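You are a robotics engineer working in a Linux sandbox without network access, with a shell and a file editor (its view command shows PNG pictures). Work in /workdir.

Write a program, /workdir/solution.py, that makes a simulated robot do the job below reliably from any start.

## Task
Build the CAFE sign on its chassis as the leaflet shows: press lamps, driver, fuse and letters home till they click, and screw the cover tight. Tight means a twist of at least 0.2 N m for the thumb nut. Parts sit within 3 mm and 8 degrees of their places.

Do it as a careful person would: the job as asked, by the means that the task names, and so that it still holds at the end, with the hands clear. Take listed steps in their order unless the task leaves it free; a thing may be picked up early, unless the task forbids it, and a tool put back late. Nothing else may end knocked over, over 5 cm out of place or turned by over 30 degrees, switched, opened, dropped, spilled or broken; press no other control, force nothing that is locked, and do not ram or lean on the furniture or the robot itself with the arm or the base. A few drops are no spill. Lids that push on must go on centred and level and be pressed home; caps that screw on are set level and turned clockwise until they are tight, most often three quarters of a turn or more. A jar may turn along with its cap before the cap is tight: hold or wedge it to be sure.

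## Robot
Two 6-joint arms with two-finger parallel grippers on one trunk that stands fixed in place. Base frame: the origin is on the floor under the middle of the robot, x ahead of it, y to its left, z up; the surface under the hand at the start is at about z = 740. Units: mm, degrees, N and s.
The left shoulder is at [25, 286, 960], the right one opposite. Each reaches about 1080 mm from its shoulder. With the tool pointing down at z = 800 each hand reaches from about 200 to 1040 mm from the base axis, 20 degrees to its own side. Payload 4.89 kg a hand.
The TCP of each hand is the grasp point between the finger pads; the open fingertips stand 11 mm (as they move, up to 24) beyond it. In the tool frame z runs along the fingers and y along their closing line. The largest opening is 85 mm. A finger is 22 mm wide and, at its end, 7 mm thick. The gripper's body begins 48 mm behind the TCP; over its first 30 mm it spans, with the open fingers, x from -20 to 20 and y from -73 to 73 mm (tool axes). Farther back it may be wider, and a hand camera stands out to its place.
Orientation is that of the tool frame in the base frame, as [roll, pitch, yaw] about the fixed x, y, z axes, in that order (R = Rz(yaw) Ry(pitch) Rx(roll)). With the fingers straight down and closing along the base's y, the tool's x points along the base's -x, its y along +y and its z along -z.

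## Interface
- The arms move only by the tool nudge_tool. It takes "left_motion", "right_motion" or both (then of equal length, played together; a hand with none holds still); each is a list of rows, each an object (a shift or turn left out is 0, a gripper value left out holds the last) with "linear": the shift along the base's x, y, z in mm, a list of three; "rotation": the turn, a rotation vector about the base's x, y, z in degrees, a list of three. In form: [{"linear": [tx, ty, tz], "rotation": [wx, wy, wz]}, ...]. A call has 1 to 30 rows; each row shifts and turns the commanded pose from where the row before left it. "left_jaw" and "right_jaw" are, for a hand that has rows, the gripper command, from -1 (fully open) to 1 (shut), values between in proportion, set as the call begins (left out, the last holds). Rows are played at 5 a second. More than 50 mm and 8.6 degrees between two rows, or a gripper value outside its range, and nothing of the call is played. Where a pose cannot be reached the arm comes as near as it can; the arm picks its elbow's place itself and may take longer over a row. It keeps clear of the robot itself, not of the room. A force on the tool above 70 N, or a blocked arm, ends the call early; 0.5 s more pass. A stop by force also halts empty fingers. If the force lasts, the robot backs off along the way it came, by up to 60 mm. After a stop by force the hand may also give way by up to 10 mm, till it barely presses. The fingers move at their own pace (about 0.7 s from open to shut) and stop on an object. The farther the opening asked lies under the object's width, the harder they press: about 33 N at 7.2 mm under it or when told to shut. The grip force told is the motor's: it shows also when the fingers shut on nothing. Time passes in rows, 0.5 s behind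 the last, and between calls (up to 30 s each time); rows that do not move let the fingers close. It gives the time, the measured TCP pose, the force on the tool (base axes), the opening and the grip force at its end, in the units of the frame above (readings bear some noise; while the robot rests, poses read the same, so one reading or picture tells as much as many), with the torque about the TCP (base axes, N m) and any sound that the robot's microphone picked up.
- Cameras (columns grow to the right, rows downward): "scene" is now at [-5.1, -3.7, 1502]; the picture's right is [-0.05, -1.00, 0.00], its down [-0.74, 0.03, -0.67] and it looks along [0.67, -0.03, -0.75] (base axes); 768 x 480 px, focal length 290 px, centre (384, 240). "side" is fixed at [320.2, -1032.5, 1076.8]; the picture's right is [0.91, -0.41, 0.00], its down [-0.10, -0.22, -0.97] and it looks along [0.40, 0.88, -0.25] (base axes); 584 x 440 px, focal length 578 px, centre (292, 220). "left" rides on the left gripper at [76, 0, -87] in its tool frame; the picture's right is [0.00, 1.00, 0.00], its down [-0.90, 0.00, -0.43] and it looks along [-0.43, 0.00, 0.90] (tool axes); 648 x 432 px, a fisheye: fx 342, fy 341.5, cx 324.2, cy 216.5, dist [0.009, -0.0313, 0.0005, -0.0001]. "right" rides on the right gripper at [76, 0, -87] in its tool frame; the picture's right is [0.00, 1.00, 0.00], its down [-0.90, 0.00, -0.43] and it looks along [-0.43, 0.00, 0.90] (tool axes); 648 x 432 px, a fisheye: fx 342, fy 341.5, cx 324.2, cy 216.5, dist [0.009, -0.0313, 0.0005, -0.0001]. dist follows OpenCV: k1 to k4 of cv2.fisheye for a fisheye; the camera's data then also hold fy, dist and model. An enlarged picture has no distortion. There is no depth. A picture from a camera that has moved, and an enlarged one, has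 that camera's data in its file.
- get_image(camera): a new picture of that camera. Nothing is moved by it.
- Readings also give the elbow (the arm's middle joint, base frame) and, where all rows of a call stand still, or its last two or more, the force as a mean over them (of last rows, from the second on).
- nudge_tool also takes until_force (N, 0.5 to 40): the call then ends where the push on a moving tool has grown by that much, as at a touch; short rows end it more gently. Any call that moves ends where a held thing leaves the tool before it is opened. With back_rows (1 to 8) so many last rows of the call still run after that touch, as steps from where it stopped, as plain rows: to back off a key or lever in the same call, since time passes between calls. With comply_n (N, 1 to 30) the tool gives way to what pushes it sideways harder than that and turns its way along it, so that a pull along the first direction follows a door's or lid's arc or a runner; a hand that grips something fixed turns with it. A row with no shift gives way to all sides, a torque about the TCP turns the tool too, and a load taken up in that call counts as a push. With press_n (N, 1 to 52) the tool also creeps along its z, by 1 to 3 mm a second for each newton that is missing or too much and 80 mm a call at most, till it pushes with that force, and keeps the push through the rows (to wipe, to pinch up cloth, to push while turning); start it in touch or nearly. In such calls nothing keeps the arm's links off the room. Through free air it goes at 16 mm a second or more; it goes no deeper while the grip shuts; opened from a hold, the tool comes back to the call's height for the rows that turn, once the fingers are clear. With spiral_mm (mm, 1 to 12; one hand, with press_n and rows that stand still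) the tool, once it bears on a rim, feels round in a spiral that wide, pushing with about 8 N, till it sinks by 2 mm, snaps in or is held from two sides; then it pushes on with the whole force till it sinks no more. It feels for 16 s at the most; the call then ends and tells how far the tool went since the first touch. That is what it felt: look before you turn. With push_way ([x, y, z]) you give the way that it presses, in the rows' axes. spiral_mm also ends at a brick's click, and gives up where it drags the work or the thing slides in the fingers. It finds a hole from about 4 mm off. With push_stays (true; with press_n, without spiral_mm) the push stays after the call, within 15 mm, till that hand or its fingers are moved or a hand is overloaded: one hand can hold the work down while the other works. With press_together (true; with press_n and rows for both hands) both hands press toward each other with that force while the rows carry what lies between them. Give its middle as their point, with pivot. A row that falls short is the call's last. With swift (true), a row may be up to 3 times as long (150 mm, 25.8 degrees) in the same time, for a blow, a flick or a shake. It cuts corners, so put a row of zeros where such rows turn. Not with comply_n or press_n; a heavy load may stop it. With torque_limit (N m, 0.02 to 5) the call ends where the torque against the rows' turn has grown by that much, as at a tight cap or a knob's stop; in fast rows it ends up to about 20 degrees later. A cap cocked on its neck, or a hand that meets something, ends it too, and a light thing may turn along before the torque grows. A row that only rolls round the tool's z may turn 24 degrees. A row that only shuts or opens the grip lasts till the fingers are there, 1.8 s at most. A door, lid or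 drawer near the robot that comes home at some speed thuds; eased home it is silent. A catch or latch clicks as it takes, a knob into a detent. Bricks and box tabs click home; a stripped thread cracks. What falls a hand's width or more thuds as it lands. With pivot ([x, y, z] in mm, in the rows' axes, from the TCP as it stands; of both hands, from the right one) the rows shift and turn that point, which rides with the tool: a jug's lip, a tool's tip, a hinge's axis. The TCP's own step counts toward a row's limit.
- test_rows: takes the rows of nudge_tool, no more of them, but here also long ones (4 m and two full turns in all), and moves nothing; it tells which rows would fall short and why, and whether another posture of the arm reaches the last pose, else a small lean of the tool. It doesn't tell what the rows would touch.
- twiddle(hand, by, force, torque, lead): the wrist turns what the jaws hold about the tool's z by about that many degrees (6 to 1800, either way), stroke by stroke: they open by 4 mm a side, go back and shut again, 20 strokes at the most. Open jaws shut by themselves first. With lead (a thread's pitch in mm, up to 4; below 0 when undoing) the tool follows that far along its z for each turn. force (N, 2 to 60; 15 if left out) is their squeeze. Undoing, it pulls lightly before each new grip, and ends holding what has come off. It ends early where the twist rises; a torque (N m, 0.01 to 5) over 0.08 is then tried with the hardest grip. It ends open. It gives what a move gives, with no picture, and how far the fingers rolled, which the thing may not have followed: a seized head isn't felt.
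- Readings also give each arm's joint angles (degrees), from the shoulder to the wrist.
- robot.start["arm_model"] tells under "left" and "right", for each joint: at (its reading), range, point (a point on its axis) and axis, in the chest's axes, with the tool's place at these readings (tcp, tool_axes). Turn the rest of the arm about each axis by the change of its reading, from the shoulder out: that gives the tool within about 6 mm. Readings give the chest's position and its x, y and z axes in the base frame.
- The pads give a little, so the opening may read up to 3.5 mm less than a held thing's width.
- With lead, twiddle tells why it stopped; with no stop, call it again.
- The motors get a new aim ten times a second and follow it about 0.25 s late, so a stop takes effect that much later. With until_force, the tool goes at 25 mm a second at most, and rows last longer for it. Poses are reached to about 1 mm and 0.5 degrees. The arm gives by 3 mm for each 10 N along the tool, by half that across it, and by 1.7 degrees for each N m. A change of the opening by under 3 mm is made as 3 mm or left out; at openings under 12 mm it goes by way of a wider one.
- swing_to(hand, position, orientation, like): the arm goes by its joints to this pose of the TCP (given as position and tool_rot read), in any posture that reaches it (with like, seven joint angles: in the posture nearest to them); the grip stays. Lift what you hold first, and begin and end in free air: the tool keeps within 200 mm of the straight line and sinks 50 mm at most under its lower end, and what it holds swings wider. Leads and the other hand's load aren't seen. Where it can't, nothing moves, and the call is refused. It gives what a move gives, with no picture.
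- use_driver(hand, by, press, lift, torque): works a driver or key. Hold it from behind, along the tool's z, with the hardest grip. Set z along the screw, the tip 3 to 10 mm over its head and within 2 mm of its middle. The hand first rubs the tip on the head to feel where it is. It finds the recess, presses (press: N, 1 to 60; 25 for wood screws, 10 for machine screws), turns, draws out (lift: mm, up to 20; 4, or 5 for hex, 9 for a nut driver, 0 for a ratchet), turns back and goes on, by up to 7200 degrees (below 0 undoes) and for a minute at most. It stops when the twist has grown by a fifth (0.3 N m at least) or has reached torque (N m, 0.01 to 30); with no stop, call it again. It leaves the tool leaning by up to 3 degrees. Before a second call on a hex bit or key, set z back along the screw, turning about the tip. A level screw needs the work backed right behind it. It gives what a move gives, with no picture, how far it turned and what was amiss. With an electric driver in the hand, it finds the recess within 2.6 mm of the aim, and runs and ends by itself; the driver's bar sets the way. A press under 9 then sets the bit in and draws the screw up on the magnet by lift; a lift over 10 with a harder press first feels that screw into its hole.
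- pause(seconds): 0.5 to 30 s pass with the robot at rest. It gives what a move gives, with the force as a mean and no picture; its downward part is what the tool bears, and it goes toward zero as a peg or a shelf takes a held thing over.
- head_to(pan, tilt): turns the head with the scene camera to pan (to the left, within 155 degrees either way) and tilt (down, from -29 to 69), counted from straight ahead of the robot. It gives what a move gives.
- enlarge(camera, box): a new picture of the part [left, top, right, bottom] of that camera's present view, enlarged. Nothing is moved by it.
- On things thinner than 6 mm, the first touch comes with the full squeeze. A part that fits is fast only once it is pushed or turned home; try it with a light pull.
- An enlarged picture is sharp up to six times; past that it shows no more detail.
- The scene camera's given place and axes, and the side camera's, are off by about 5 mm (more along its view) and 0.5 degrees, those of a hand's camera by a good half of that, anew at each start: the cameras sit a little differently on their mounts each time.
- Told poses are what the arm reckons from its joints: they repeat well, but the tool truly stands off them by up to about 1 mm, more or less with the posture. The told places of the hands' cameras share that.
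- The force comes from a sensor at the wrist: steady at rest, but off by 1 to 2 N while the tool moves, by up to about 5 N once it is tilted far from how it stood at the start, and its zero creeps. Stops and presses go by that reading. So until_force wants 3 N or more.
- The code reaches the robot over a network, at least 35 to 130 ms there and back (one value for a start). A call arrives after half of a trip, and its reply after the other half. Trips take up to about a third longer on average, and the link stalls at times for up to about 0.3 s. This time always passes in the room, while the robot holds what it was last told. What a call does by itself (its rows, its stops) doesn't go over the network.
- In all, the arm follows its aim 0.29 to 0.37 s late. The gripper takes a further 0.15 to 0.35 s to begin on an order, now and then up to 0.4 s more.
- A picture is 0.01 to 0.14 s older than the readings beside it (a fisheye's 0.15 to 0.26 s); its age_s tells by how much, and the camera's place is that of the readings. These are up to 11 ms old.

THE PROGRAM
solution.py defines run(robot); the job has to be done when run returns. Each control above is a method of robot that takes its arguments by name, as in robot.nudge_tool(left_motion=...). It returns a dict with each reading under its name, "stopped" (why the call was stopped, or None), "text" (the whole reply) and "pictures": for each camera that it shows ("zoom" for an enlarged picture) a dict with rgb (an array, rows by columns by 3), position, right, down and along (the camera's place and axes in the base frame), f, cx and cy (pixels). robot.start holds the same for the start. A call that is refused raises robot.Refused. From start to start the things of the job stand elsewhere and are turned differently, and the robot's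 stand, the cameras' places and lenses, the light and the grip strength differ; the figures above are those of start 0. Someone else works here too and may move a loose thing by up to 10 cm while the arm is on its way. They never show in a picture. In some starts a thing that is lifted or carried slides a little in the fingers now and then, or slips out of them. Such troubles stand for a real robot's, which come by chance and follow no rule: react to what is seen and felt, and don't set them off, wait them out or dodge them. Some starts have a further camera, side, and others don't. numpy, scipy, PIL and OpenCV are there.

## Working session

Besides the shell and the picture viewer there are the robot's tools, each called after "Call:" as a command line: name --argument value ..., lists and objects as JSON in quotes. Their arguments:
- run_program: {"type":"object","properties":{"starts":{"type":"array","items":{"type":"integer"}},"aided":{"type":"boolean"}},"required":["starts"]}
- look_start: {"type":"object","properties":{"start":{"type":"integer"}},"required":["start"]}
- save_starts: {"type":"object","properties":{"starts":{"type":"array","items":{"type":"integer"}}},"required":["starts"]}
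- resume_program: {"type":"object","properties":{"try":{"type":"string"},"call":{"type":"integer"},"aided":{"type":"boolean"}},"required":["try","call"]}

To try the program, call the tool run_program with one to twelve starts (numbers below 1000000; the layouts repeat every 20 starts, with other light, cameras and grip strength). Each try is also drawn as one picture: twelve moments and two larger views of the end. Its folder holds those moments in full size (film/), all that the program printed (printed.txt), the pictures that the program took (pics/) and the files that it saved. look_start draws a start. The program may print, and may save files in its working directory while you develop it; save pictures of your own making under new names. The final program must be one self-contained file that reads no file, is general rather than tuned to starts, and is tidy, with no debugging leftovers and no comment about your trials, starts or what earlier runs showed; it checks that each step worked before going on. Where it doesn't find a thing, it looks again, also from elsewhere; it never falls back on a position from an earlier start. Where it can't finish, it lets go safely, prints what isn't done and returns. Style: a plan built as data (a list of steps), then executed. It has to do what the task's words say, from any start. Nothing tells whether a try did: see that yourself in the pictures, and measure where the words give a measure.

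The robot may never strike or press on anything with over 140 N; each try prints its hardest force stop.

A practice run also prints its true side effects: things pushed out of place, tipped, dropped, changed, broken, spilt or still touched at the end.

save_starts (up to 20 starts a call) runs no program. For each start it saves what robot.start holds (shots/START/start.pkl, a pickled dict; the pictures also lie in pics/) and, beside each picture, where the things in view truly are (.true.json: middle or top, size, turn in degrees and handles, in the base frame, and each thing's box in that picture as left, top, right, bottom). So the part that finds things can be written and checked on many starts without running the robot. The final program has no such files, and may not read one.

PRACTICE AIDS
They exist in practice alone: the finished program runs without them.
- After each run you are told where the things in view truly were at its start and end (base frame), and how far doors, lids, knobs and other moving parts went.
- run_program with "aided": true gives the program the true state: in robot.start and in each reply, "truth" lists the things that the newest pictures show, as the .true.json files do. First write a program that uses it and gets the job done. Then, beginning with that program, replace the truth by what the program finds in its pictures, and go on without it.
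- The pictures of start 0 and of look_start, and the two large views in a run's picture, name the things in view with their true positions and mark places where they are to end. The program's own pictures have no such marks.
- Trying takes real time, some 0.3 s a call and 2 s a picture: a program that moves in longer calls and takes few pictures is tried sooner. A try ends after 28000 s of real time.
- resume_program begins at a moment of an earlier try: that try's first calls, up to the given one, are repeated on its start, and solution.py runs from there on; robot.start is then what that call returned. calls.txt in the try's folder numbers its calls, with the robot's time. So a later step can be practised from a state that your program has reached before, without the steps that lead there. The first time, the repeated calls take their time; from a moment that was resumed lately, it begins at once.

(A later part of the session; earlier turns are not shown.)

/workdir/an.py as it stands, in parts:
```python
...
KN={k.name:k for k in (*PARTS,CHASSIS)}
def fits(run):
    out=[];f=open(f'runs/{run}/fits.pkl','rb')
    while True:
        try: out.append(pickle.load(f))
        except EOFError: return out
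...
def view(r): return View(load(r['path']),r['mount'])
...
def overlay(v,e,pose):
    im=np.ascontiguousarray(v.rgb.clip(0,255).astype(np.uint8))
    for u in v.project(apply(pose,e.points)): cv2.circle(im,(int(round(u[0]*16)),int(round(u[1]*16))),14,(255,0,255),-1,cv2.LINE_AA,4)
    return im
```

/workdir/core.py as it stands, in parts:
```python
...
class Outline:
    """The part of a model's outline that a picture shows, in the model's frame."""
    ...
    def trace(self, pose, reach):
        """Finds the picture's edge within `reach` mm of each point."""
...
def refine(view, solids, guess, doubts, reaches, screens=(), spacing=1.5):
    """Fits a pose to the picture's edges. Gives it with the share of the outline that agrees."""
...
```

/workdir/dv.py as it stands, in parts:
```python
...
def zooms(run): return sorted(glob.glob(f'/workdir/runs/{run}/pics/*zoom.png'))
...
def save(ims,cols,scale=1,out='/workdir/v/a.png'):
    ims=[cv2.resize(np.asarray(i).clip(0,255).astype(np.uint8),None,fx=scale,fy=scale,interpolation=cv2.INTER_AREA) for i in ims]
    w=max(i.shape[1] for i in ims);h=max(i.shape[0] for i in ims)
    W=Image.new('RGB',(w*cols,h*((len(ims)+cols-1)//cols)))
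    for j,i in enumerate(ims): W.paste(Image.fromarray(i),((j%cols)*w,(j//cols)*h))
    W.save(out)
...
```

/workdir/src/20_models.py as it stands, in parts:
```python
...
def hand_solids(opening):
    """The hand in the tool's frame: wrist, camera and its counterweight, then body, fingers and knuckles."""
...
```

View /workdir/v/a.png

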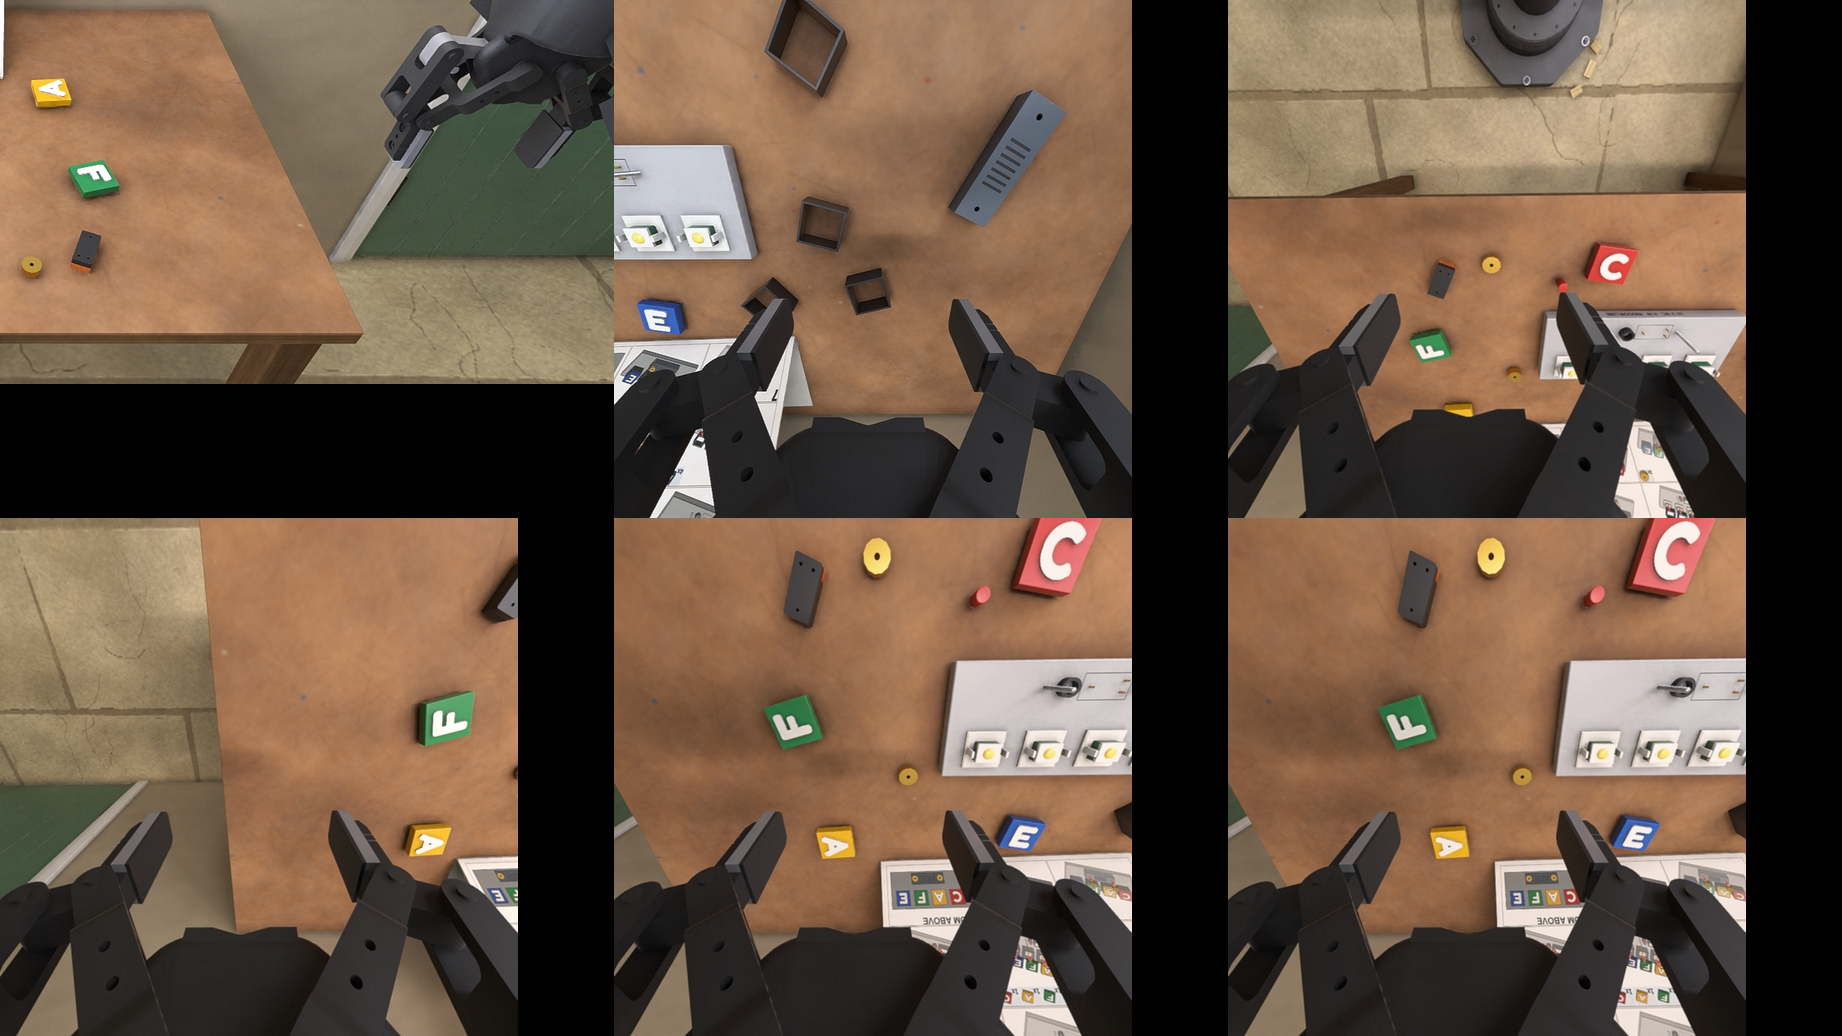

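```bash
cd /workdir; grep -h "slid?" runs/014*/log.txt -A1 | grep -v "^--" | cut -c1-110 | paste - - | sed 's/ \+/ /g' | head -30; cat > t23.py <<'E'
from an import *
ims=[]
for a in sys.argv[1:]:
    run,n=a.split(':'); run='014_start'+run; n=int(n); Z=zooms(run)
    r=[r for r in fits(run) if r['n']==n and r['tag']!='sign'][0]; r['path']=Z[n]; v=view(r); k=KN[r['tag']]
    scr=[(s,r['tool']) for s in hand_solids(round(r['w'])+4)[3:]]
    p,q=refine(v,k.solids,r['guess'],[2,2,.3,.001,.4,.2],(2,1,.6),scr,1.0); print(q)
    ims.append(overlay(v,Outline(v,k.solids,p,scr,1.0).trace(p,.6),p))
save(ims,3,.8)
E
grep -h "fit fuse" runs/014_start2{04,07,08}/log.txt | cut -c1-100 | head -12
```

```text
[46 70s 85r] slid? 0.65 0.66	[46 70s 85r] fit lamp # 14 [-1.0, -0.6, -0.06, -0.13, 0.01, 0.01] q 0.65 
[49 72s 92r] slid? 0.63 0.62	[49 72s 92r] fit lamp # 16 [0.04, 0.3, 0.04, 0.03, 0.14, 0.0] q 0.63 
[81 123s 153r] slid? 0.62 0.64	[81 123s 153r] fit lamp # 22 [0.72, -0.52, -0.04, -0.05, 0.05, 0.0] q 0.62 
[84 126s 160r] slid? 0.62 0.61	[84 126s 160r] fit lamp # 24 [0.02, -0.19, 0.05, -0.04, 0.14, 0.01] q 0.62 
[97 153s 187r] slid? 0.61 0.67	[97 153s 187r] fit lamp # 26 [0.44, -0.71, -0.02, -0.05, -0.05, 0.01] q 0.61 
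[100 156s 193r] slid? 0.66 0.58	[100 156s 193r] fit lamp # 28 [-0.76, -0.04, -0.03, -0.03, 0.11, 0.01] q 0.66 
[141 219s 263r] slid? 0.69 0.78	[141 219s 263r] fit fuse # 34 [-1.1, -0.29, -0.0, 0.0, -0.01, 0.0] q 0.69 
[269 414s 484r] slid? 0.51 1.0	[269 414s 484r] fit letter A # 59 [0.07, -0.53, -3.21, 0.21, -0.65, 0.02] q 1.0 
[45 79s 90r] slid? 0.59 0.63	[45 79s 90r] fit lamp # 12 [-0.28, 0.41, -0.04, -0.18, 0.08, 0.0] q 0.59 
[48 81s 96r] slid? 0.58 0.61	[48 81s 96r] fit lamp # 14 [-0.14, -0.01, 0.03, 0.18, 0.13, -0.0] q 0.58 
[64 109s 126r] slid? 0.51 0.62	[64 109s 126r] fit lamp # 16 [0.06, 0.37, -0.04, -0.34, 0.06, 0.01] q 0.51 
[67 112s 132r] slid? 0.65 0.66	[67 112s 132r] fit lamp # 18 [-0.25, 0.19, 0.06, -0.12, 0.06, 0.01] q 0.65 
[43 65s 80r] slid? 0.62 0.65	[43 65s 80r] fit lamp # 12 [-0.3, -0.44, -0.06, -0.09, 0.08, 0.0] q 0.62 
[63 93s 112r] slid? 0.67 0.7	[63 93s 112r] fit lamp # 16 [-0.59, -0.7, -0.06, -0.07, 0.07, 0.0] q 0.67 
[83 122s 146r] slid? 0.66 0.68	[83 122s 146r] fit lamp # 20 [0.16, -0.72, -0.04, -0.01, 0.07, -0.0] q 0.66 
[158 240s 275r] slid? 0.63 0.94	[158 240s 275r] fit fuse # 35 [-1.27, -0.24, 3.55, -0.0, -3.57, -0.0] q 0.94 
[196 284s 337r] slid? 0.52 0.87	[196 284s 337r] fit fuse # 46 [-2.38, 0.09, -1.48, -0.0, 0.67, 0.02] q 0.87 
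[199 287s 345r] slid? 0.54 0.94	[199 287s 345r] fit fuse # 48 [-2.07, -0.38, 3.25, 0.0, -1.64, -0.0] q 0.94 
[438 804s 1058r] slid? 0.57 0.59	[438 804s 1058r] fit nut # 97 [-0.64, -0.4, -0.03, -0.03, -0.02, 0.0] q 0.57 
[54 85s 107r] slid? 0.55 0.54	[54 85s 107r] fit lamp # 14 [-0.0, -0.35, 0.01, 0.07, 0.1, 0.0] q 0.55 
[57 88s 114r] slid? 0.62 0.61	[57 88s 114r] fit lamp # 16 [0.04, -0.24, 0.04, 0.13, 0.13, 0.01] q 0.62 
[74 118s 147r] slid? 0.64 0.62	[74 118s 147r] fit lamp # 18 [0.42, -0.95, 0.04, 0.03, 0.0, -0.0] q 0.64 
[93 143s 180r] slid? 0.66 0.56	[93 143s 180r] fit lamp # 22 [-0.73, -1.47, -0.01, -0.04, 0.01, 0.01] q 0.66 
[44 75s 85r] slid? 0.64 0.63	[44 75s 85r] fit lamp # 12 [-0.1, 0.74, 0.03, 0.04, 0.06, -0.0] q 0.64 
[47 77s 92r] slid? 0.63 0.75	[47 77s 92r] fit lamp # 14 [-0.27, -0.02, 0.16, -0.06, -0.13, 0.0] q 0.63 
[54 86s 106r] slid? 0.62 0.75	[54 86s 106r] fit lamp # 16 [-0.08, -0.06, 0.14, -0.02, -0.1, 0.01] q 0.62 
[70 121s 135r] slid? 0.6 0.64	[70 121s 135r] fit lamp # 18 [-1.0, 0.01, -0.05, -0.15, 0.04, 0.0] q 0.6 
[73 123s 141r] slid? 0.62 0.62	[73 123s 141r] fit lamp # 20 [-0.03, -0.2, -0.02, 0.13, 0.15, -0.01] q 0.62 
[89 149s 167r] slid? 0.51 0.51	[89 149s 167r] fit lamp # 22 [1.91, 0.57, 0.03, 0.1, 0.07, -0.01] q 0.51 
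[109 181s 204r] slid? 0.63 0.62	[109 181s 204r] fit lamp # 26 [1.13, 0.36, 0.05, 0.03, -0.01, -0.0] q 0.63 
[141 219s 263r]     fit fuse # 34 [-1.1, -0.29, -0.0, 0.0, -0.01, 0.0] q 0.69 
[145 223s 270r]     fit fuse # 36 [-0.2, -0.13, 0.06, 0.0, 0.01, 0.0] q 0.96 
[155 237s 268r]     fit fuse # 33 [0.74, -0.32, -0.01, -0.0, -0.01, -0.0] q 0.78 
[158 240s 275r]     fit fuse # 35 [-1.27, -0.24, 3.55, -0.0, -3.57, -0.0] q 0.94 
[163 244s 284r]     fit fuse # 37 [-0.14, 0.05, 0.02, -0.0, -0.03, -0.0] q 0.96 
[168 247s 292r]     fit fuse # 39 [-0.22, -0.05, 0.02, -0.0, -0.02, -0.0] q 0.96 
[173 251s 302r]     fit fuse # 41 [0.25, -0.07, -0.01, -0.0, -0.01, -0.0] q 0.92 
[196 284s 337r]     fit fuse # 46 [-2.38, 0.09, -1.48, -0.0, 0.67, 0.02] q 0.87 
[199 287s 345r]     fit fuse # 48 [-2.07, -0.38, 3.25, 0.0, -1.64, -0.0] q 0.94 
[205 294s 357r]     fit fuse # 50 [-0.03, -0.28, 0.02, 0.0, -0.0, -0.0] q 0.94 
[125 195s 242r]     fit fuse # 30 [-1.11, -1.17, -0.04, 0.0, -0.02, 0.01] q 0.72 
[128 198s 249r]     fit fuse # 32 [-0.17, 0.32, 0.03, 0.0, 0.03, -0.0] q 0.92 
```

```bash
cd /workdir; ls; wc -l src/*.py devsrc/*.py; cat src/10_geometry.py src/20_models.py
```

```text
__pycache__
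an.py
build.sh
core.py
dev.py
devsrc
dv.py
he0.pkl
lay.py
lg.sh
lock
mont.py
parts.pkl
pic.py
pics
runs
shots
solution.py
src
start0
t1.py
t10.py
t11.py
t12.py
t13.py
t14.py
t15.py
t16.py
t17.py
t18.py
t19.py
t2.py
t20.py
t21.py
t22.py
t23.py
t3.py
t4.py
t5.py
t6.py
t7.py
t8.py
t9.py
touches.py
tri.py
v
  138 src/10_geometry.py
  159 src/20_models.py
  173 src/30_vision.py
  204 src/35_search.py
  195 src/40_arms.py
  206 src/50_planning.py
  362 src/60_job.py
   18 src/90_plan.py
    7 devsrc/full.py
   73 devsrc/log.py
   20 devsrc/run1.py
 1555 total
"""Builds the CAFE sign: lamps, driver, fuse, collars, letters, cover, thumb nuts.

The head camera surveys the table, the hand cameras measure each part and the
chassis just before they meet, and touch and sound confirm that a part is home.
Units are mm, degrees, N and s; poses are 4 x 4 matrices in the base frame.
"""
from dataclasses import dataclass, replace
from functools import cache, cached_property

import cv2
import numpy as np
from scipy import fft, ndimage, stats
from scipy.spatial.transform import Rotation

TABLE = 740.0


class Trouble(Exception):
    """A step did not work out; it may be tried again."""


# ---------------------------------------------------------------- geometry

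def frame(x=0.0, y=0.0, z=0.0, yaw=0.0, pitch=0.0, roll=0.0):
    pose = np.eye(4)
    pose[:3, :3] = Rotation.from_euler("xyz", [roll, pitch, yaw], degrees=True).as_matrix()
    pose[:3, 3] = x, y, z
    return pose


def shifted(pose, x=0.0, y=0.0, z=0.0):
    """The pose moved along the base's axes."""
    moved = pose.copy()
    moved[:3, 3] += x, y, z
    return moved


def apply(pose, points):
    return np.asarray(points, float) @ pose[:3, :3].T + pose[:3, 3]


def inverse(pose):
    return np.linalg.inv(pose)


def yaw_of(pose):
    """The turn about the vertical, read from the y axis so that pitch does not matter."""
    return np.degrees(np.arctan2(-pose[0, 1], pose[1, 1]))


def wrap(angle, period=360.0):
    return (angle + period / 2) % period - period / 2


def level(pose):
    """The pose set upright on the table."""
    return frame(pose[0, 3], pose[1, 3], TABLE, yaw_of(pose))


def apart(a, b):
    """The distance of two poses, seen from above."""
    return float(np.hypot(*(a[:2, 3] - b[:2, 3])))


class Solid:
    """An upright convex prism of one colour, with edges rounded by `bevel`."""

    def __init__(self, outline, z0, z1, colour=None, bevel=0.0, traced=True):
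        self.outline = np.array(outline, float)
        self.z0, self.z1, self.colour, self.bevel, self.traced = z0, z1, colour, bevel, traced
        sides = np.roll(self.outline, -1, 0) - self.outline
        self.normals = np.c_[sides[:, 1], -sides[:, 0]] / np.hypot(*sides.T)[:, None]
        self.planes = np.vstack([np.c_[self.normals, np.zeros(len(sides))], [[0, 0, 1], [0, 0, -1]]])
        self.limits = np.r_[np.sum(self.normals * self.outline, 1), z1, -z0]
        self.corners = np.vstack([np.c_[self.outline, np.full(len(sides), z)] for z in (z0, z1)])

    def placed(self, pose):
        """A copy that is shifted, and turned about the vertical."""
        outline = self.outline @ pose[:2, :2].T + pose[:2, 3]
        return Solid(outline, self.z0 + pose[2, 3], self.z1 + pose[2, 3], self.colour, self.bevel, self.traced)

    def distance(self, points):
        """How far the points are outside, at least."""
        return np.max(points @ self.planes.T - self.limits, axis=-1)

    def crossed(self, points, rays, grow, start):
        """Which of the lines from the points, from `start` on, pass through."""
        room = self.limits + grow - points @ self.planes.T
        pace = rays @ self.planes.T
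        at = room / np.where(np.abs(pace) < 1e-9, 1e-9, pace)
        enter = np.max(np.where(pace < -1e-9, at, -np.inf), axis=1)
        leave = np.min(np.where(pace < -1e-9, np.inf, at), axis=1)
        return np.maximum(enter, start) < leave

    def silhouette(self, eye, spacing):
        """Points on the sharp core's outline as seen from `eye`, with their edges' directions."""
        before = np.roll(self.normals, 1, 0)
        mitre = (self.normals + before) / (1 + np.sum(self.normals * before, 1))[:, None]
        core = self.outline - self.bevel * mitre
        low, high = self.z0 + self.bevel, self.z1 - self.bevel
        facing = np.sum((eye[:2] - core) * self.normals, 1) > 0
        edges = []
        for i, (a, b) in enumerate(zip(core, np.roll(core, -1, 0))):
            z = low if facing[i] else high
            edges.append(([*a, z], [*b, z]))
            if facing[i] != facing[i - 1] and high - low > spacing:
                edges.append(([*a, low], [*a, high]) if facing[i - 1] else ([*a, high], [*a, low]))
        points, directions = [], []
        for a, b in np.array(edges):
            length = np.linalg.norm(b - a)
            count = max(1, int(length / spacing))
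            points.append(a + (np.arange(count)[:, None] + 0.5) / count * (b - a))
            directions.append(np.tile((b - a) / length, (count, 1)))
        return np.vstack(points), np.vstack(directions)


def box(x, y, length, width, z0, z1, colour=None, **more):
    corners = np.array([[1, 1], [-1, 1], [-1, -1], [1, -1]]) * [length / 2, width / 2]
    return Solid(corners + [x, y], z0, z1, colour, **more)


def disc(x, y, radius, z0, z1, colour=None, sides=24, **more):
    """A regular prism; `radius` is measured to its flats."""
    angles = (np.arange(sides) + 0.5) * 2 * np.pi / sides
    ring = np.c_[np.cos(angles), np.sin(angles)] * radius / np.cos(np.pi / sides)
    return Solid(ring + [x, y], z0, z1, colour, **more)


def stroke(points, width, z0, z1, colour):
    """A round-ended line through the points, as one solid for each stretch."""
    solids = []
    for a, b in zip(np.array(points[:-1], float), np.array(points[1:], float)):
        angles = np.arctan2(*(b - a)[::-1]) + np.linspace(-np.pi / 2, np.pi / 2, 6)
        cap = np.c_[np.cos(angles), np.sin(angles)] * width / 2
        solids.append(Solid(np.vstack([b + cap, a - cap]), z0, z1, colour, traced=False))
    return solids


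# ---------------------------------------------------------------- the kit
# A part's frame lies at the middle of its foot. The chassis's x runs the way
# the sign reads, its y from the cover to the letters, and its z = 0 is the table.

DECK = 22.0
BAYS = (-108.0, -36.0, 36.0, 108.0)
BAY_Y, SERVICE_Y = 31.0, -41.3
STUDS = (-52.0, 52.0)
DRIVER_X, FUSE_X = -16.0, 29.0


def chassis_solids():
    """Of the body and the pads only the tops are traced: their sides are often too thin to tell top from foot."""
    solids = [box(0, 0, 309.4, 137.4, DECK - 0.3, DECK - 0.3, "white"), box(0, 0, 310, 138, 0, DECK, "grey", traced=False),
              disc(FUSE_X, SERVICE_Y, 10.25, DECK, DECK + 8.5, "black")]
    for side in (-1, 1):
        solids.append(box(DRIVER_X + side * 27.35, SERVICE_Y, 0.7, 28, DECK, DECK, "black"))
        solids.append(box(DRIVER_X, SERVICE_Y + side * 14.4, 54, 0.7, DECK, DECK, "black"))
        solids.append(disc(side * STUDS[1], SERVICE_Y, 2.5, DECK, 64, "grey", sides=8, traced=False))
    for x in BAYS:
        solids.append(box(x, BAY_Y, 47.3, 47.3, DECK, DECK + 4, "white", traced=False))
        solids.append(box(x, BAY_Y, 47.3, 47.3, DECK + 4, DECK + 4, "white"))
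        for side in (-1, 1):
            solids.append(box(x + side * 20.3, BAY_Y, 3, 8, DECK, 44, "white", traced=False))
    return solids


def letter_solids(colour, strokes):
    solids = [box(0, 0, 47.4, 47.4, 0, 6, colour, traced=False), box(0, 0, 54, 54, 6, 18, colour, bevel=0.8)]
    return solids + [piece for line in strokes for piece in stroke(line, 10.3, 18, 20, "white")]


def collar_solids():
    return [wall for side in (-25.5, 25.5) for wall in (box(side, 0, 3, 54, 0, 28, "black", bevel=0.3),
                                                        box(0, side, 54, 3, 0, 28, "black", bevel=0.3))]


def cover_solids():
    vents = [box(x, 0, 3, 26, 28, 28, "black") for x in range(-24, 25, 8)]
    holes = [disc(x, 0, 2.7, 28, 28, "black", sides=12) for x in STUDS]
    return [box(0, 0, 134, 44, 0, 28, "slate")] + vents + holes


@dataclass(eq=False)
class Kind:
    """A sort of part: its looks, how it is gripped and how it goes in."""
    name: str
    count: int
    solids: list
    period: int          # it fits the same after this turn; 0 if it is round
    grips: dict          # turn of the tool against the part -> width between the fingers
    grip_height: float   # of the fingertips over the part's foot
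    lead: float          # height over its seat down to which it touches nothing
    rim: float           # height over its seat at which a badly aimed part comes to rest
    push: float          # the force that brings it in
    clicks: bool = False

    @cached_property
    def height(self):
        return max(solid.z1 for solid in self.solids)

    @cached_property
    def paints(self):
        return {solid.colour for solid in self.solids} - {None}

    @cached_property
    def radius(self):
        return max(np.hypot(*solid.outline.T).max() for solid in self.solids)

    @cached_property
    def bulk(self):
        """One solid that takes in the whole part."""
        points = np.vstack([solid.outline for solid in self.solids]).astype(np.float32)
        return Solid(cv2.convexHull(points)[:, 0], 0, self.height)


def square_grips(width, length=None):
    return {0: width, 180: width} | ({90: length, 270: length} if length else {})


def round_grips(width, step):
    return {turn: width for turn in range(0, 360, step)}


def letter(name, colour, strokes):
    return Kind(name, 1, letter_solids(colour, strokes), 360, square_grips(54, 54), 8.5, 11, 6, 28, clicks=True)


C_ARC = [(3.5 + 15 * np.cos(a), 15 * np.sin(a)) for a in np.radians(np.linspace(52, 308, 9))]
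LETTERS = (
    letter("letter C", "red", [C_ARC]),
    letter("letter A", "yellow", [[(-15, -15), (0, 15), (15, -15)], [(-9, -6), (9, -6)]]),
    letter("letter F", "green", [[(-10.5, -15), (-10.5, 15), (10.5, 15)], [(-10.5, 0), (5, 0)]]),
    letter("letter E", "blue", [[(11, -15), (-11, -15), (-11, 15), (11, 15)], [(-11, 0), (5, 0)]]),
)
CHASSIS = Kind("chassis", 1, chassis_solids(), 360, {}, 0, 0, 0, 0)
COVER = Kind("cover", 1, cover_solids(), 180, square_grips(44), 14, 47, 14, 10)
COLLAR = Kind("collar", 4, collar_solids(), 90, square_grips(54, 54), 13, 27, 4, 9)
DRIVER = Kind("driver", 1, [box(0, 0, 52, 25.9, 0, 18.4, "black", bevel=0.8),
                            box(5.4, 0, 34.2, 20.1, 18.8, 18.8, "white"),
                            box(-20.8, 0, 10.6, 26, 9, 18.9, "orange", bevel=0.8)],
              360, square_grips(26, 52), 4, 13, 7, 20, clicks=True)
LAMP = Kind("lamp", 4, [box(0, 0, 27.4, 23.4, 0, 9.3, "green", bevel=0.8),
                        box(0, 0, 28, 24, 9.3, 13.3, "white", bevel=0.8),
                        disc(0, 0, 6.9, 13.3, 14.2, "lemon")],
            180, square_grips(24, 28), 3.5, 13, 7.5, 22, clicks=True)
NUT = Kind("nut", 2, [disc(0, 0, 7, 0, 4, "brass", traced=False),
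                      disc(0, 0, 12.55, 4, 14, "brass", sides=12),
                      disc(0, 0, 2.7, 14, 14, "black", sides=12)],
           30, round_grips(25, 30), 4, 19, 14, 8)
FUSE = Kind("fuse", 1, [disc(0, 0, 7, 0, 6, traced=False), disc(0, 0, 7, 6, 23, "red", bevel=0.8)],
            0, round_grips(14, 30), 11, 14, 8, 18, clicks=True)
HOLDER = Kind("fuse holder", 1, [disc(0, 0, 10.5, 0, 8, "black")], 0,
              {turn: 21 for turn in (0, 30, 150, 180, 210, 330)}, 2.5, 0, 0, 0)
PARTS = (COVER, *LETTERS, COLLAR, DRIVER, LAMP, NUT, FUSE)


@dataclass(eq=False)
class Thing:
    kind: Kind
    pose: np.ndarray
    score: float = 1.0

    @property
    def body(self):
        return [(solid, self.pose) for solid in self.kind.solids]


def fingertip(opening):
    """How far the fingertips stand beyond the TCP; the fingers swing on links as they shut."""
    return np.sqrt(57.5 ** 2 - (opening / 2 - 5.7) ** 2) - 33.5


@cache
def hand_solids(opening):
    """The hand in the tool's frame: wrist, camera and its counterweight, then body, fingers and knuckles."""
    tip, half = fingertip(opening), opening / 2
    solids = [box(0, 0, 78, 78, -300, -78), box(76, 0, 64, 34, -130, -76), box(-45, 0, 24, 40, -128, -82),
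              box(0, 0, 40, 146, -95, -48)]
    for side in (-1, 1):
        solids += [box(0, side * (half + 3.75), 22, 7.5, tip - 38, tip),
                   box(0, side * (half + 7), 22, 14, tip - 38, tip - 7),
                   box(0, side * (half + 16), 30, 32, -50, tip - 35)]
    return solids


@cache
def hand_points(opening):
    """Points all over the hand's surface."""
    clouds = []
    for solid in hand_solids(opening):
        low, high = solid.corners.min(axis=0), solid.corners.max(axis=0)
        spacing = 6 if high[2] - low[2] < 100 else 20
        axes = [np.linspace(a, b, int((b - a) / spacing) + 2) for a, b in zip(low, high)]
        points = np.stack(np.meshgrid(*axes), axis=-1).reshape(-1, 3)
        clouds.append(points[solid.distance(points) > -0.01])
    return np.vstack(clouds)
```

```bash
cd /workdir; cat src/00*.py src/30_vision.py src/35_search.py
```

```text
# ---------------------------------------------------------------- vision

# Blends of red, green and blue in which a paint stands out from what lies around it.
KEYS = {
    "white": (0.2, 0.3, 0.5), "grey": (-0.7, 0, 1), "black": (-0.33, -0.33, -0.33), "slate": (-1, 0, 0.3),
    "red": (1, -1, 0), "yellow": (0.5, 0.5, -1), "green": (-1, 0.7, 0), "blue": (-1, 0, 1),
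    "orange": (1, 0, -1), "lemon": (0.5, 0.5, -1), "brass": (0.3, 0.7, -1),
}


class View:
    """An enlarged picture with its pinhole camera; `mount` corrects the camera's told pose."""

    def __init__(self, picture, mount=np.eye(4)):
        self.rgb = np.asarray(picture["rgb"], np.float32)
        self.focal, self.centre = picture["f"], np.array([picture["cx"], picture["cy"]]) - 0.5
        self.told = np.eye(4)
        axes = np.array([picture["right"], picture["down"], picture["along"]]).T
        self.told[:3, :3] = Rotation.from_matrix(axes).as_matrix()
        self.told[:3, 3] = picture["position"]
        self.pose = self.told @ mount

    @property
    def eye(self):
        return self.pose[:3, 3]

    def project(self, points, pose=None):
        local = apply(inverse(self.pose if pose is None else pose), points)
        return self.centre + self.focal * local[..., :2] / np.maximum(local[..., 2:], 1.0)

    def inside(self, pixels, margin=1.0):
        return np.all((pixels > margin) & (pixels < np.array(self.rgb.shape[1::-1]) - 1 - margin), axis=-1)

    def sample(self, pixels):
        pixels = np.asarray(pixels, np.float32)
        return cv2.remap(self.rgb, pixels, None, cv2.INTER_LINEAR, borderMode=cv2.BORDER_REPLICATE)

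    def covered(self, body):
        """The pixels behind the body's (solid, pose) pairs."""
        mask = np.zeros(self.rgb.shape[:2], np.uint8)
        for solid, pose in body:
            fill(mask, self.project(apply(pose, solid.corners)))
        return cv2.dilate(mask, np.ones((7, 7), np.uint8))


def fill(image, points, value=1):
    """Paints the convex hull of the points."""
    hull = cv2.convexHull(np.round(np.clip(points, -5000, 5000) * 16).astype(np.int32))
    cv2.fillConvexPoly(image, hull, value, shift=4)


def hidden(points, eye, body, grow, start):
    """Which points have one of the body's (solid, pose) pairs between them and the eye."""
    rays = (eye - points) / np.linalg.norm(eye - points, axis=1)[:, None]
    blocked = np.zeros(len(points), bool)
    for solid, pose in body:
        back = inverse(pose)
        blocked |= solid.crossed(apply(back, points), rays @ back[:3, :3].T, grow, start)
    return blocked


@dataclass
class Edges:
    """Points of a model's outline, and the lines of a picture on which they were found."""
    view: View
    points: np.ndarray
    normals: np.ndarray
    offsets: np.ndarray
    scale: np.ndarray    # mm for each pixel
    sought: int

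    def errors(self, pose, camera=None):
        pixels = self.view.project(apply(pose, self.points), camera)
        return (np.sum(pixels * self.normals, 1) - self.offsets) * self.scale

    def agreement(self, pose):
        """The share of the outline that lies on an edge."""
        return np.sum(np.abs(self.errors(pose)) < np.maximum(0.4, self.scale)) / self.sought


class Outline:
    """The part of a model's outline that a picture shows, in the model's frame."""

    def __init__(self, view, solids, pose, screens, spacing):
        self.view = view
        eye = apply(inverse(pose), view.eye)
        traced = [solid for solid in solids if solid.traced]
        pieces = [solid.silhouette(eye, spacing) for solid in traced]
        owners = np.repeat(np.array(traced), [len(points) for points, _ in pieces])
        points, directions = (np.vstack(column) for column in zip(*pieces))
        outward = np.cross(directions, eye - points)
        outward /= np.linalg.norm(outward, axis=1)[:, None]
        points += outward * np.array([[solid.bevel] for solid in owners])
        placed = apply(pose, points)
        clear = view.inside(view.project(placed), 6) & ~hidden(placed, view.eye, screens, 1.5, 3.0)
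        beyond, colours = points + 0.8 * outward + [0, 0, 0.05], np.array([solid.colour for solid in owners])
        tall = np.array([solid.z1 > solid.z0 for solid in owners])
        rays = (eye - beyond) / np.linalg.norm(eye - beyond, axis=1)[:, None]
        for solid in solids:
            if solid.z1 > solid.z0:
                rows = np.nonzero(clear & (owners != solid))[0]
                start = np.where(tall[rows] & (colours[rows] == solid.colour), -40.0, 2.0)
                clear[rows] = ~solid.crossed(beyond[rows], rays[rows], 0.0, start)
        if clear.sum() < 12:
            raise Trouble("too little of the thing is in view")
        self.points, self.directions = points[clear], directions[clear]
        self.keys = np.array([KEYS[colour] for colour in colours[clear]])

    def trace(self, pose, reach):
        """Finds the picture's edge within `reach` mm of each point."""
        view, points = self.view, apply(pose, self.points)
        pixels = view.project(points)
        along = view.project(apply(pose, self.points + 0.1 * self.directions)) - pixels
        along /= np.linalg.norm(along, axis=1)[:, None] + 1e-9
        normals = np.c_[-along[:, 1], along[:, 0]]
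        scale = apply(inverse(view.pose), points)[:, 2] / view.focal
        span = np.clip(reach / scale, 2.5, 60)
        steps = np.arange(-np.ceil(span.max()) - 3, np.ceil(span.max()) + 3.1, 0.5)
        lines = pixels[:, None] + steps[None, :, None] * normals[:, None]
        colours = sum(view.sample(lines + aside * along[:, None]) for aside in (-2, -1, 0, 1, 2)) / 5
        drop = -2 * ndimage.gaussian_filter1d(np.einsum("nsc,nc->ns", colours, self.keys), 1.6, axis=1, order=1)
        peaks = (drop > np.roll(drop, 1, 1)) & (drop >= np.roll(drop, -1, 1)) & (np.abs(steps) <= span[:, None])
        best = np.argmax(np.where(peaks, drop * np.exp(-(steps / span[:, None]) ** 2), 0), axis=1)
        rows, best = np.arange(len(points)), best.clip(1, len(steps) - 2)
        left, top, right = (drop[rows, best + i] for i in (-1, 0, 1))
        found = peaks[rows, best] & (top > 2.5)
        place = steps[best] + 0.25 * (right - left) / np.maximum(2 * top - left - right, 1e-6)
        offsets = np.sum(pixels * normals, 1) + place
        return Edges(view, self.points[found], normals[found], offsets[found], scale[found], len(points))


def solve(errors, doubts, tolerance):
    """The changes, of about the given sizes, that best explain edges good to `tolerance` mm."""
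    doubts = np.array(doubts, float)
    change = np.zeros(len(doubts))
    for _ in range(4):
        now = errors(change * doubts)
        slopes = np.array([errors((change + 0.01 * unit) * doubts) - now for unit in np.eye(len(doubts))]).T / 0.01
        weights = 1 / (1 + (now / tolerance) ** 2) / (4 * tolerance) ** 2
        change -= np.linalg.solve(slopes.T * weights @ slopes + np.eye(len(doubts)), slopes.T @ (weights * now) + change)
    return change * doubts


def refine(view, solids, guess, doubts, reaches, screens=(), spacing=1.5):
    """Fits a pose to the picture's edges. Gives it with the share of the outline that agrees."""
    pose = guess
    for index, reach in enumerate(reaches):
        if index % 2 == 0:
            outline = Outline(view, solids, pose, screens, spacing)
        edges = outline.trace(pose, reach)
        pose = guess @ frame(*solve(lambda c: edges.errors(guess @ frame(*c)), doubts, reach / 5))
    return pose, edges.agreement(pose)


def calibrate(views, screens, solids, guess, doubts):
    """Fits a thing's place and turn on the table together with the mount of the camera that took the views.

    `doubts` has three entries for the thing and six for the mount."""
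    pose = guess
    for reach in (12, 6, 3, 1.5, 0.8, 0.8):
        found = [Outline(view, solids, pose, screen, 2.5).trace(pose, reach) for view, screen in zip(views, screens)]

        def errors(change):
            moved, camera = guess @ frame(change[0], change[1], 0, change[2]), frame(*change[3:])
            return np.concatenate([edges.errors(moved, edges.view.told @ camera) for edges in found])

        best = solve(errors, doubts, max(reach / 5, 0.3))
        pose, mount = guess @ frame(best[0], best[1], 0, best[2]), frame(*best[3:])
        for view in views:
            view.pose = view.told @ mount
    return pose, mount, np.mean([edges.agreement(pose) for edges in found])


# ---------------------------------------------------------------- finding things

LEAFLET_LEAN = 22.0
TABLE_COLOUR = np.array([160, 110, 78])
# Each paint from glare to shade, in a picture that is balanced to TABLE_COLOUR.
PAINTS = {
    "table": [(217, 153, 110), (91, 59, 39)],
    "white": [(320, 302, 293), (201, 188, 182), (160, 145, 135)],
    "grey": [(208, 197, 197), (132, 121, 121), (90, 77, 73)],
    "black": [(94, 88, 88), (55, 49, 48), (35, 25, 20), (14, 8, 4)],
    "slate": [(151, 151, 160), (85, 87, 97), (56, 49, 50)],
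    "red": [(237, 126, 122), (217, 55, 48), (139, 33, 24), (89, 37, 25)],
    "yellow": [(279, 227, 108), (256, 187, 36), (168, 113, 15), (131, 87, 22)],
    "green": [(118, 171, 131), (53, 138, 80), (38, 70, 47), (40, 42, 25)],
    "blue": [(118, 146, 211), (54, 95, 177), (44, 59, 114), (53, 50, 67)],
    "orange": [(275, 168, 107), (243, 129, 59), (184, 86, 35)],
    "lemon": [(273, 254, 176), (245, 207, 83)],
    "brass": [(290, 245, 120), (175, 132, 52), (122, 68, 17)],
}


def tone(colours):
    """Brightness and two hues, in steps of about one noticeable difference."""
    red, green, blue = np.moveaxis(np.log(np.asarray(colours, np.float32) + 10), -1, 0)
    return np.stack([(red + green + blue) / 0.6, (red - green) / 0.09, (blue - green) / 0.09], axis=-1)


def resemblance(tones, paint):
    stops = tone(PAINTS[paint])
    nearest = np.inf
    for a, b in zip(stops, stops[1:]):
        share = np.clip((tones - a) @ (b - a) / np.sum((b - a) ** 2), 0, 1)
        nearest = np.minimum(nearest, np.sum((tones - a - share[..., None] * (b - a)) ** 2, axis=-1))
    return 1 / (1 + (nearest / 2.5) ** 2)


def balanced(view, ground, covered):
    """The picture in the colours of PAINTS; most of the `ground` points have to be bare table."""
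    pixels = view.project(ground)
    columns, rows = pixels[view.inside(pixels)].astype(int).T
    colours = view.rgb[rows, columns][covered[rows, columns] == 0]
    if len(colours) < 15:
        raise Trouble("the table is not in view")
    tones = tone(colours[::1 + len(colours) // 400])
    alike = np.linalg.norm(tones[:, None] - tones, axis=-1) < 1.2
    typical = colours[::1 + len(colours) // 400][alike[np.argmax(alike.sum(1))]]
    gain = TABLE_COLOUR / np.maximum(np.median(typical, axis=0), 1)
    return np.minimum(cv2.GaussianBlur(view.rgb, (0, 0), 0.7) * gain, 255 * gain.min()).astype(np.float32)


class Map:
    """Pictures from one place, laid flat on the table, with each cell's likeness to each paint."""

    def __init__(self, views, low, high, step, ground, screens=()):
        self.views, self.low, self.step, self.screens = views, np.array(low, float), step, screens
        xs, ys = np.meshgrid(np.arange(low[0], high[0], step), np.arange(low[1], high[1], step))
        self.grid = np.dstack([xs, ys, np.full(xs.shape, TABLE)])
        colours = np.zeros(self.grid.shape, np.float32)
        self.open = np.zeros(xs.shape, bool)
        for view in views:
            pixels, covered = view.project(self.grid).astype(np.float32), view.covered(screens)
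            seen = view.inside(pixels) & (cv2.remap(covered, pixels, None, cv2.INTER_NEAREST) == 0)
            colours[seen] = cv2.remap(balanced(view, ground, covered), pixels, None, cv2.INTER_LINEAR)[seen]
            self.open |= seen
        self.tones = tone(colours)
        self.known = {}

    def like(self, paint):
        """Each cell's likeness to the paint; cells that are hidden or explained tell nothing."""
        if paint not in self.known:
            self.known[paint] = resemblance(self.tones, paint)
        return np.where(self.open, self.known[paint], 0.3 if paint == "table" else 0.1).astype(np.float32)

    def cells(self, points):
        """Where the points appear on the map."""
        eye = self.views[0].eye
        flat = eye[:2] + (points[..., :2] - eye[:2]) * (eye[2] - TABLE) / (eye[2] - points[..., 2:])
        return (flat - self.low) / self.step

    def shows(self, thing, share=0.85):
        """Whether that share of the thing would be seen, if it were there."""
        corners = np.vstack([apply(pose, solid.corners) for solid, pose in thing.body])
        columns, rows = self.cells(corners).T
        return ndimage.map_coordinates(self.open.astype(np.uint8), [rows, columns], order=0).mean() > share

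    def explain(self, body, margin=3.0):
        """Takes the body out of the search."""
        mask = np.zeros(self.open.shape, np.uint8)
        for solid, pose in body:
            fill(mask, self.cells(apply(pose, solid.corners)))
        size = 2 * round(margin / self.step) + 1
        self.open &= cv2.dilate(mask, np.ones((size, size), np.uint8)) == 0

    def hunches(self, kind, count):
        """The places where the kind's larger patches of paint come together best."""
        paints = {solid.colour for solid in kind.solids if np.ptp(solid.outline, axis=0).max() > 8}
        blur = 0.45 * kind.radius / self.step / 2
        blend = np.prod([cv2.GaussianBlur(self.like(p)[::2, ::2], (0, 0), blur) + 0.03 for p in paints - {None}], axis=0)
        rows, columns = np.nonzero(blend == ndimage.maximum_filter(blend, int(2 * blur) + 3))
        best = np.argsort(-blend[rows, columns])[:count]
        eye, seen = self.views[0].eye, self.grid[2 * rows[best], 2 * columns[best], :2]
        return seen + (eye[:2] - seen) * 0.6 * min(kind.height, 28) / (eye[2] - TABLE)

    def template(self, kind, pose, corner, size):
        """How much each paint counts in each cell of a square, if the kind stands at the pose."""
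        labels = np.zeros((size, size), np.uint8)
        codes = {paint: 1 + i for i, paint in enumerate([None, *PAINTS])}
        for solid in kind.solids:
            fill(labels, self.cells(apply(pose, solid.corners)) - corner, codes[solid.colour])
        width = 2 * round(4 / self.step) + 1
        labels[(labels == 0) & (cv2.dilate(labels, np.ones((width, width), np.uint8)) > 0)] = codes["table"]
        areas = {paint: labels == codes[paint] for paint in kind.paints | {"table"}}
        roots = {paint: np.sqrt(area.sum() + 1) for paint, area in areas.items()}
        return {paint: area * np.float32(1 / roots[paint] / sum(roots.values())) for paint, area in areas.items()}

    def match(self, kind, place, reach):
        """The likeliest pose of the kind within `reach` of the place."""
        lean = np.hypot(*(place - self.views[0].eye[:2])) / (self.views[0].eye[2] - TABLE - kind.height)
        half = int((1.15 * kind.radius + lean * kind.height / 2 + 8) / self.step)
        slack = int(reach / self.step)
        corner = np.round(self.cells(np.r_[place, TABLE + kind.height / 2])) - half
        shape = (fft.next_fast_len(2 * (half + slack) + 1, real=True),) * 2
        move = np.array([[1, 0, slack - corner[0]], [0, 1, slack - corner[1]]], np.float32)
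        spectra = {paint: fft.rfft2(cv2.warpAffine(self.like(paint), move, shape, borderValue=0.1))
                   for paint in kind.paints | {"table"}}
        best = Thing(kind, frame(*place, TABLE), 0.0)
        for yaw in np.arange(0, max(kind.period, 1), np.clip(400 / kind.radius, 4, 10)):
            template = self.template(kind, frame(*place, TABLE, yaw), corner, 2 * half + 1)
            product = sum(spectra[paint] * fft.rfft2(weights, shape).conj() for paint, weights in template.items())
            _, score, _, cell = cv2.minMaxLoc(fft.irfft2(product, shape)[:2 * slack + 1, :2 * slack + 1])
            if score > best.score:
                best = Thing(kind, frame(*(place + (np.array(cell) - slack) * self.step), TABLE, yaw), score)
        return best

    def sharpen(self, thing):
        """Fits a matched thing to the edges in the picture that shows it best."""
        view = max(self.views, key=lambda v: -np.abs(v.project(thing.pose[:3, 3]) / v.rgb.shape[1::-1] - 0.5).max())
        doubts = [4, 4, 1e-3, 6 if thing.kind.period else 1e-3]
        try:
            thing.pose, _ = refine(view, thing.kind.solids, thing.pose, doubts, (4, 2.5, 1.5), self.screens)
        except Trouble:
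            pass
        return thing

    def find(self, kind, count, expected=()):
        """Up to `count` things of the kind, the likeliest first."""
        places = [*self.hunches(kind, count + 3), *(thing.pose[:2, 3] for thing in expected if self.shows(thing, 0.3))]
        matches = [self.match(kind, place, 8 + 0.5 * kind.radius) for place in places]
        found = []
        for thing in sorted(matches, key=lambda match: -match.score):
            if len(found) < count and thing.score > 0.52 and all(apart(thing.pose, t.pose) > kind.radius for t in found):
                found.append(self.sharpen(thing))
                self.explain(thing.body)
        return found

    def patch(self, cells, width, share):
        """The hull of the patches that have this share of the largest one's area, without what is narrower than `width`."""
        size = int(width / self.step) | 1
        cells = cv2.morphologyEx(cells.astype(np.uint8), cv2.MORPH_OPEN, np.ones((size, size), np.uint8))
        outlines, _ = cv2.findContours(cells, cv2.RETR_EXTERNAL, cv2.CHAIN_APPROX_SIMPLE)
        hull = np.zeros(self.open.shape, np.uint8)
        if outlines:
            least = share * max(map(cv2.contourArea, outlines))
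            fill(hull, np.vstack([outline[:, 0] for outline in outlines if cv2.contourArea(outline) >= least]))
        return hull > 0

    def depth(self, cells):
        """How far each cell lies inside the patch; below 0 if it is outside."""
        return (ndimage.distance_transform_edt(cells) - ndimage.distance_transform_edt(~cells)) * self.step


class Room:
    """The table as the head sees it: its bare surface, the wall at its left end and the leaflet on it."""

    def __init__(self, survey):
        self.survey = survey
        lit = survey.tones[..., 0] > tone(0.6 * TABLE_COLOUR)[0]
        table = survey.patch((survey.like("table") > 0.6) & lit, 40, 0.2)
        if not table.any():
            raise Trouble("the table is not in view")
        self.inland = survey.depth(table)
        self.wall = np.percentile(np.max(np.where(table, survey.grid[..., 1], -np.inf), axis=0), 60)
        self.ground = survey.grid[(self.inland > 30) & (survey.like("table") > 0.6)][::37]
        self.leaflet = []
        survey.open &= self.inland > -30

    def find_leaflet(self):
        """Takes the largest white patch for the leaflet, which leans back from its lower edge."""
        survey = self.survey
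        sheet = survey.patch(ndimage.binary_closing(survey.like("white") > 0.5, iterations=2), 6, 1.0)
        if sheet.sum() * survey.step ** 2 < 100 ** 2:
            return
        rows = np.nonzero(sheet.any(axis=1))[0]
        edge = survey.grid[rows, sheet[rows].argmax(axis=1), :2]
        slope, x, *_ = stats.siegelslopes(edge[::3, 0], edge[::3, 1])
        foot = edge[np.abs(edge[:, 0] - x - slope * edge[:, 1]) < 6, 1]
        y = (foot.min() + foot.max()) / 2
        pose = frame(x + slope * y, y, TABLE, -np.degrees(np.arctan(slope)), LEAFLET_LEAN)
        self.leaflet = [(box(40, 0, 80, np.ptp(foot) + 10, -30, 330), pose)]
        sheet &= survey.grid[..., 0] > x + slope * survey.grid[..., 1]
        self.inland = np.minimum(self.inland, -survey.depth(sheet))
        survey.open &= self.inland > -30

cat: 'src/00*.py': No such file or directory
```

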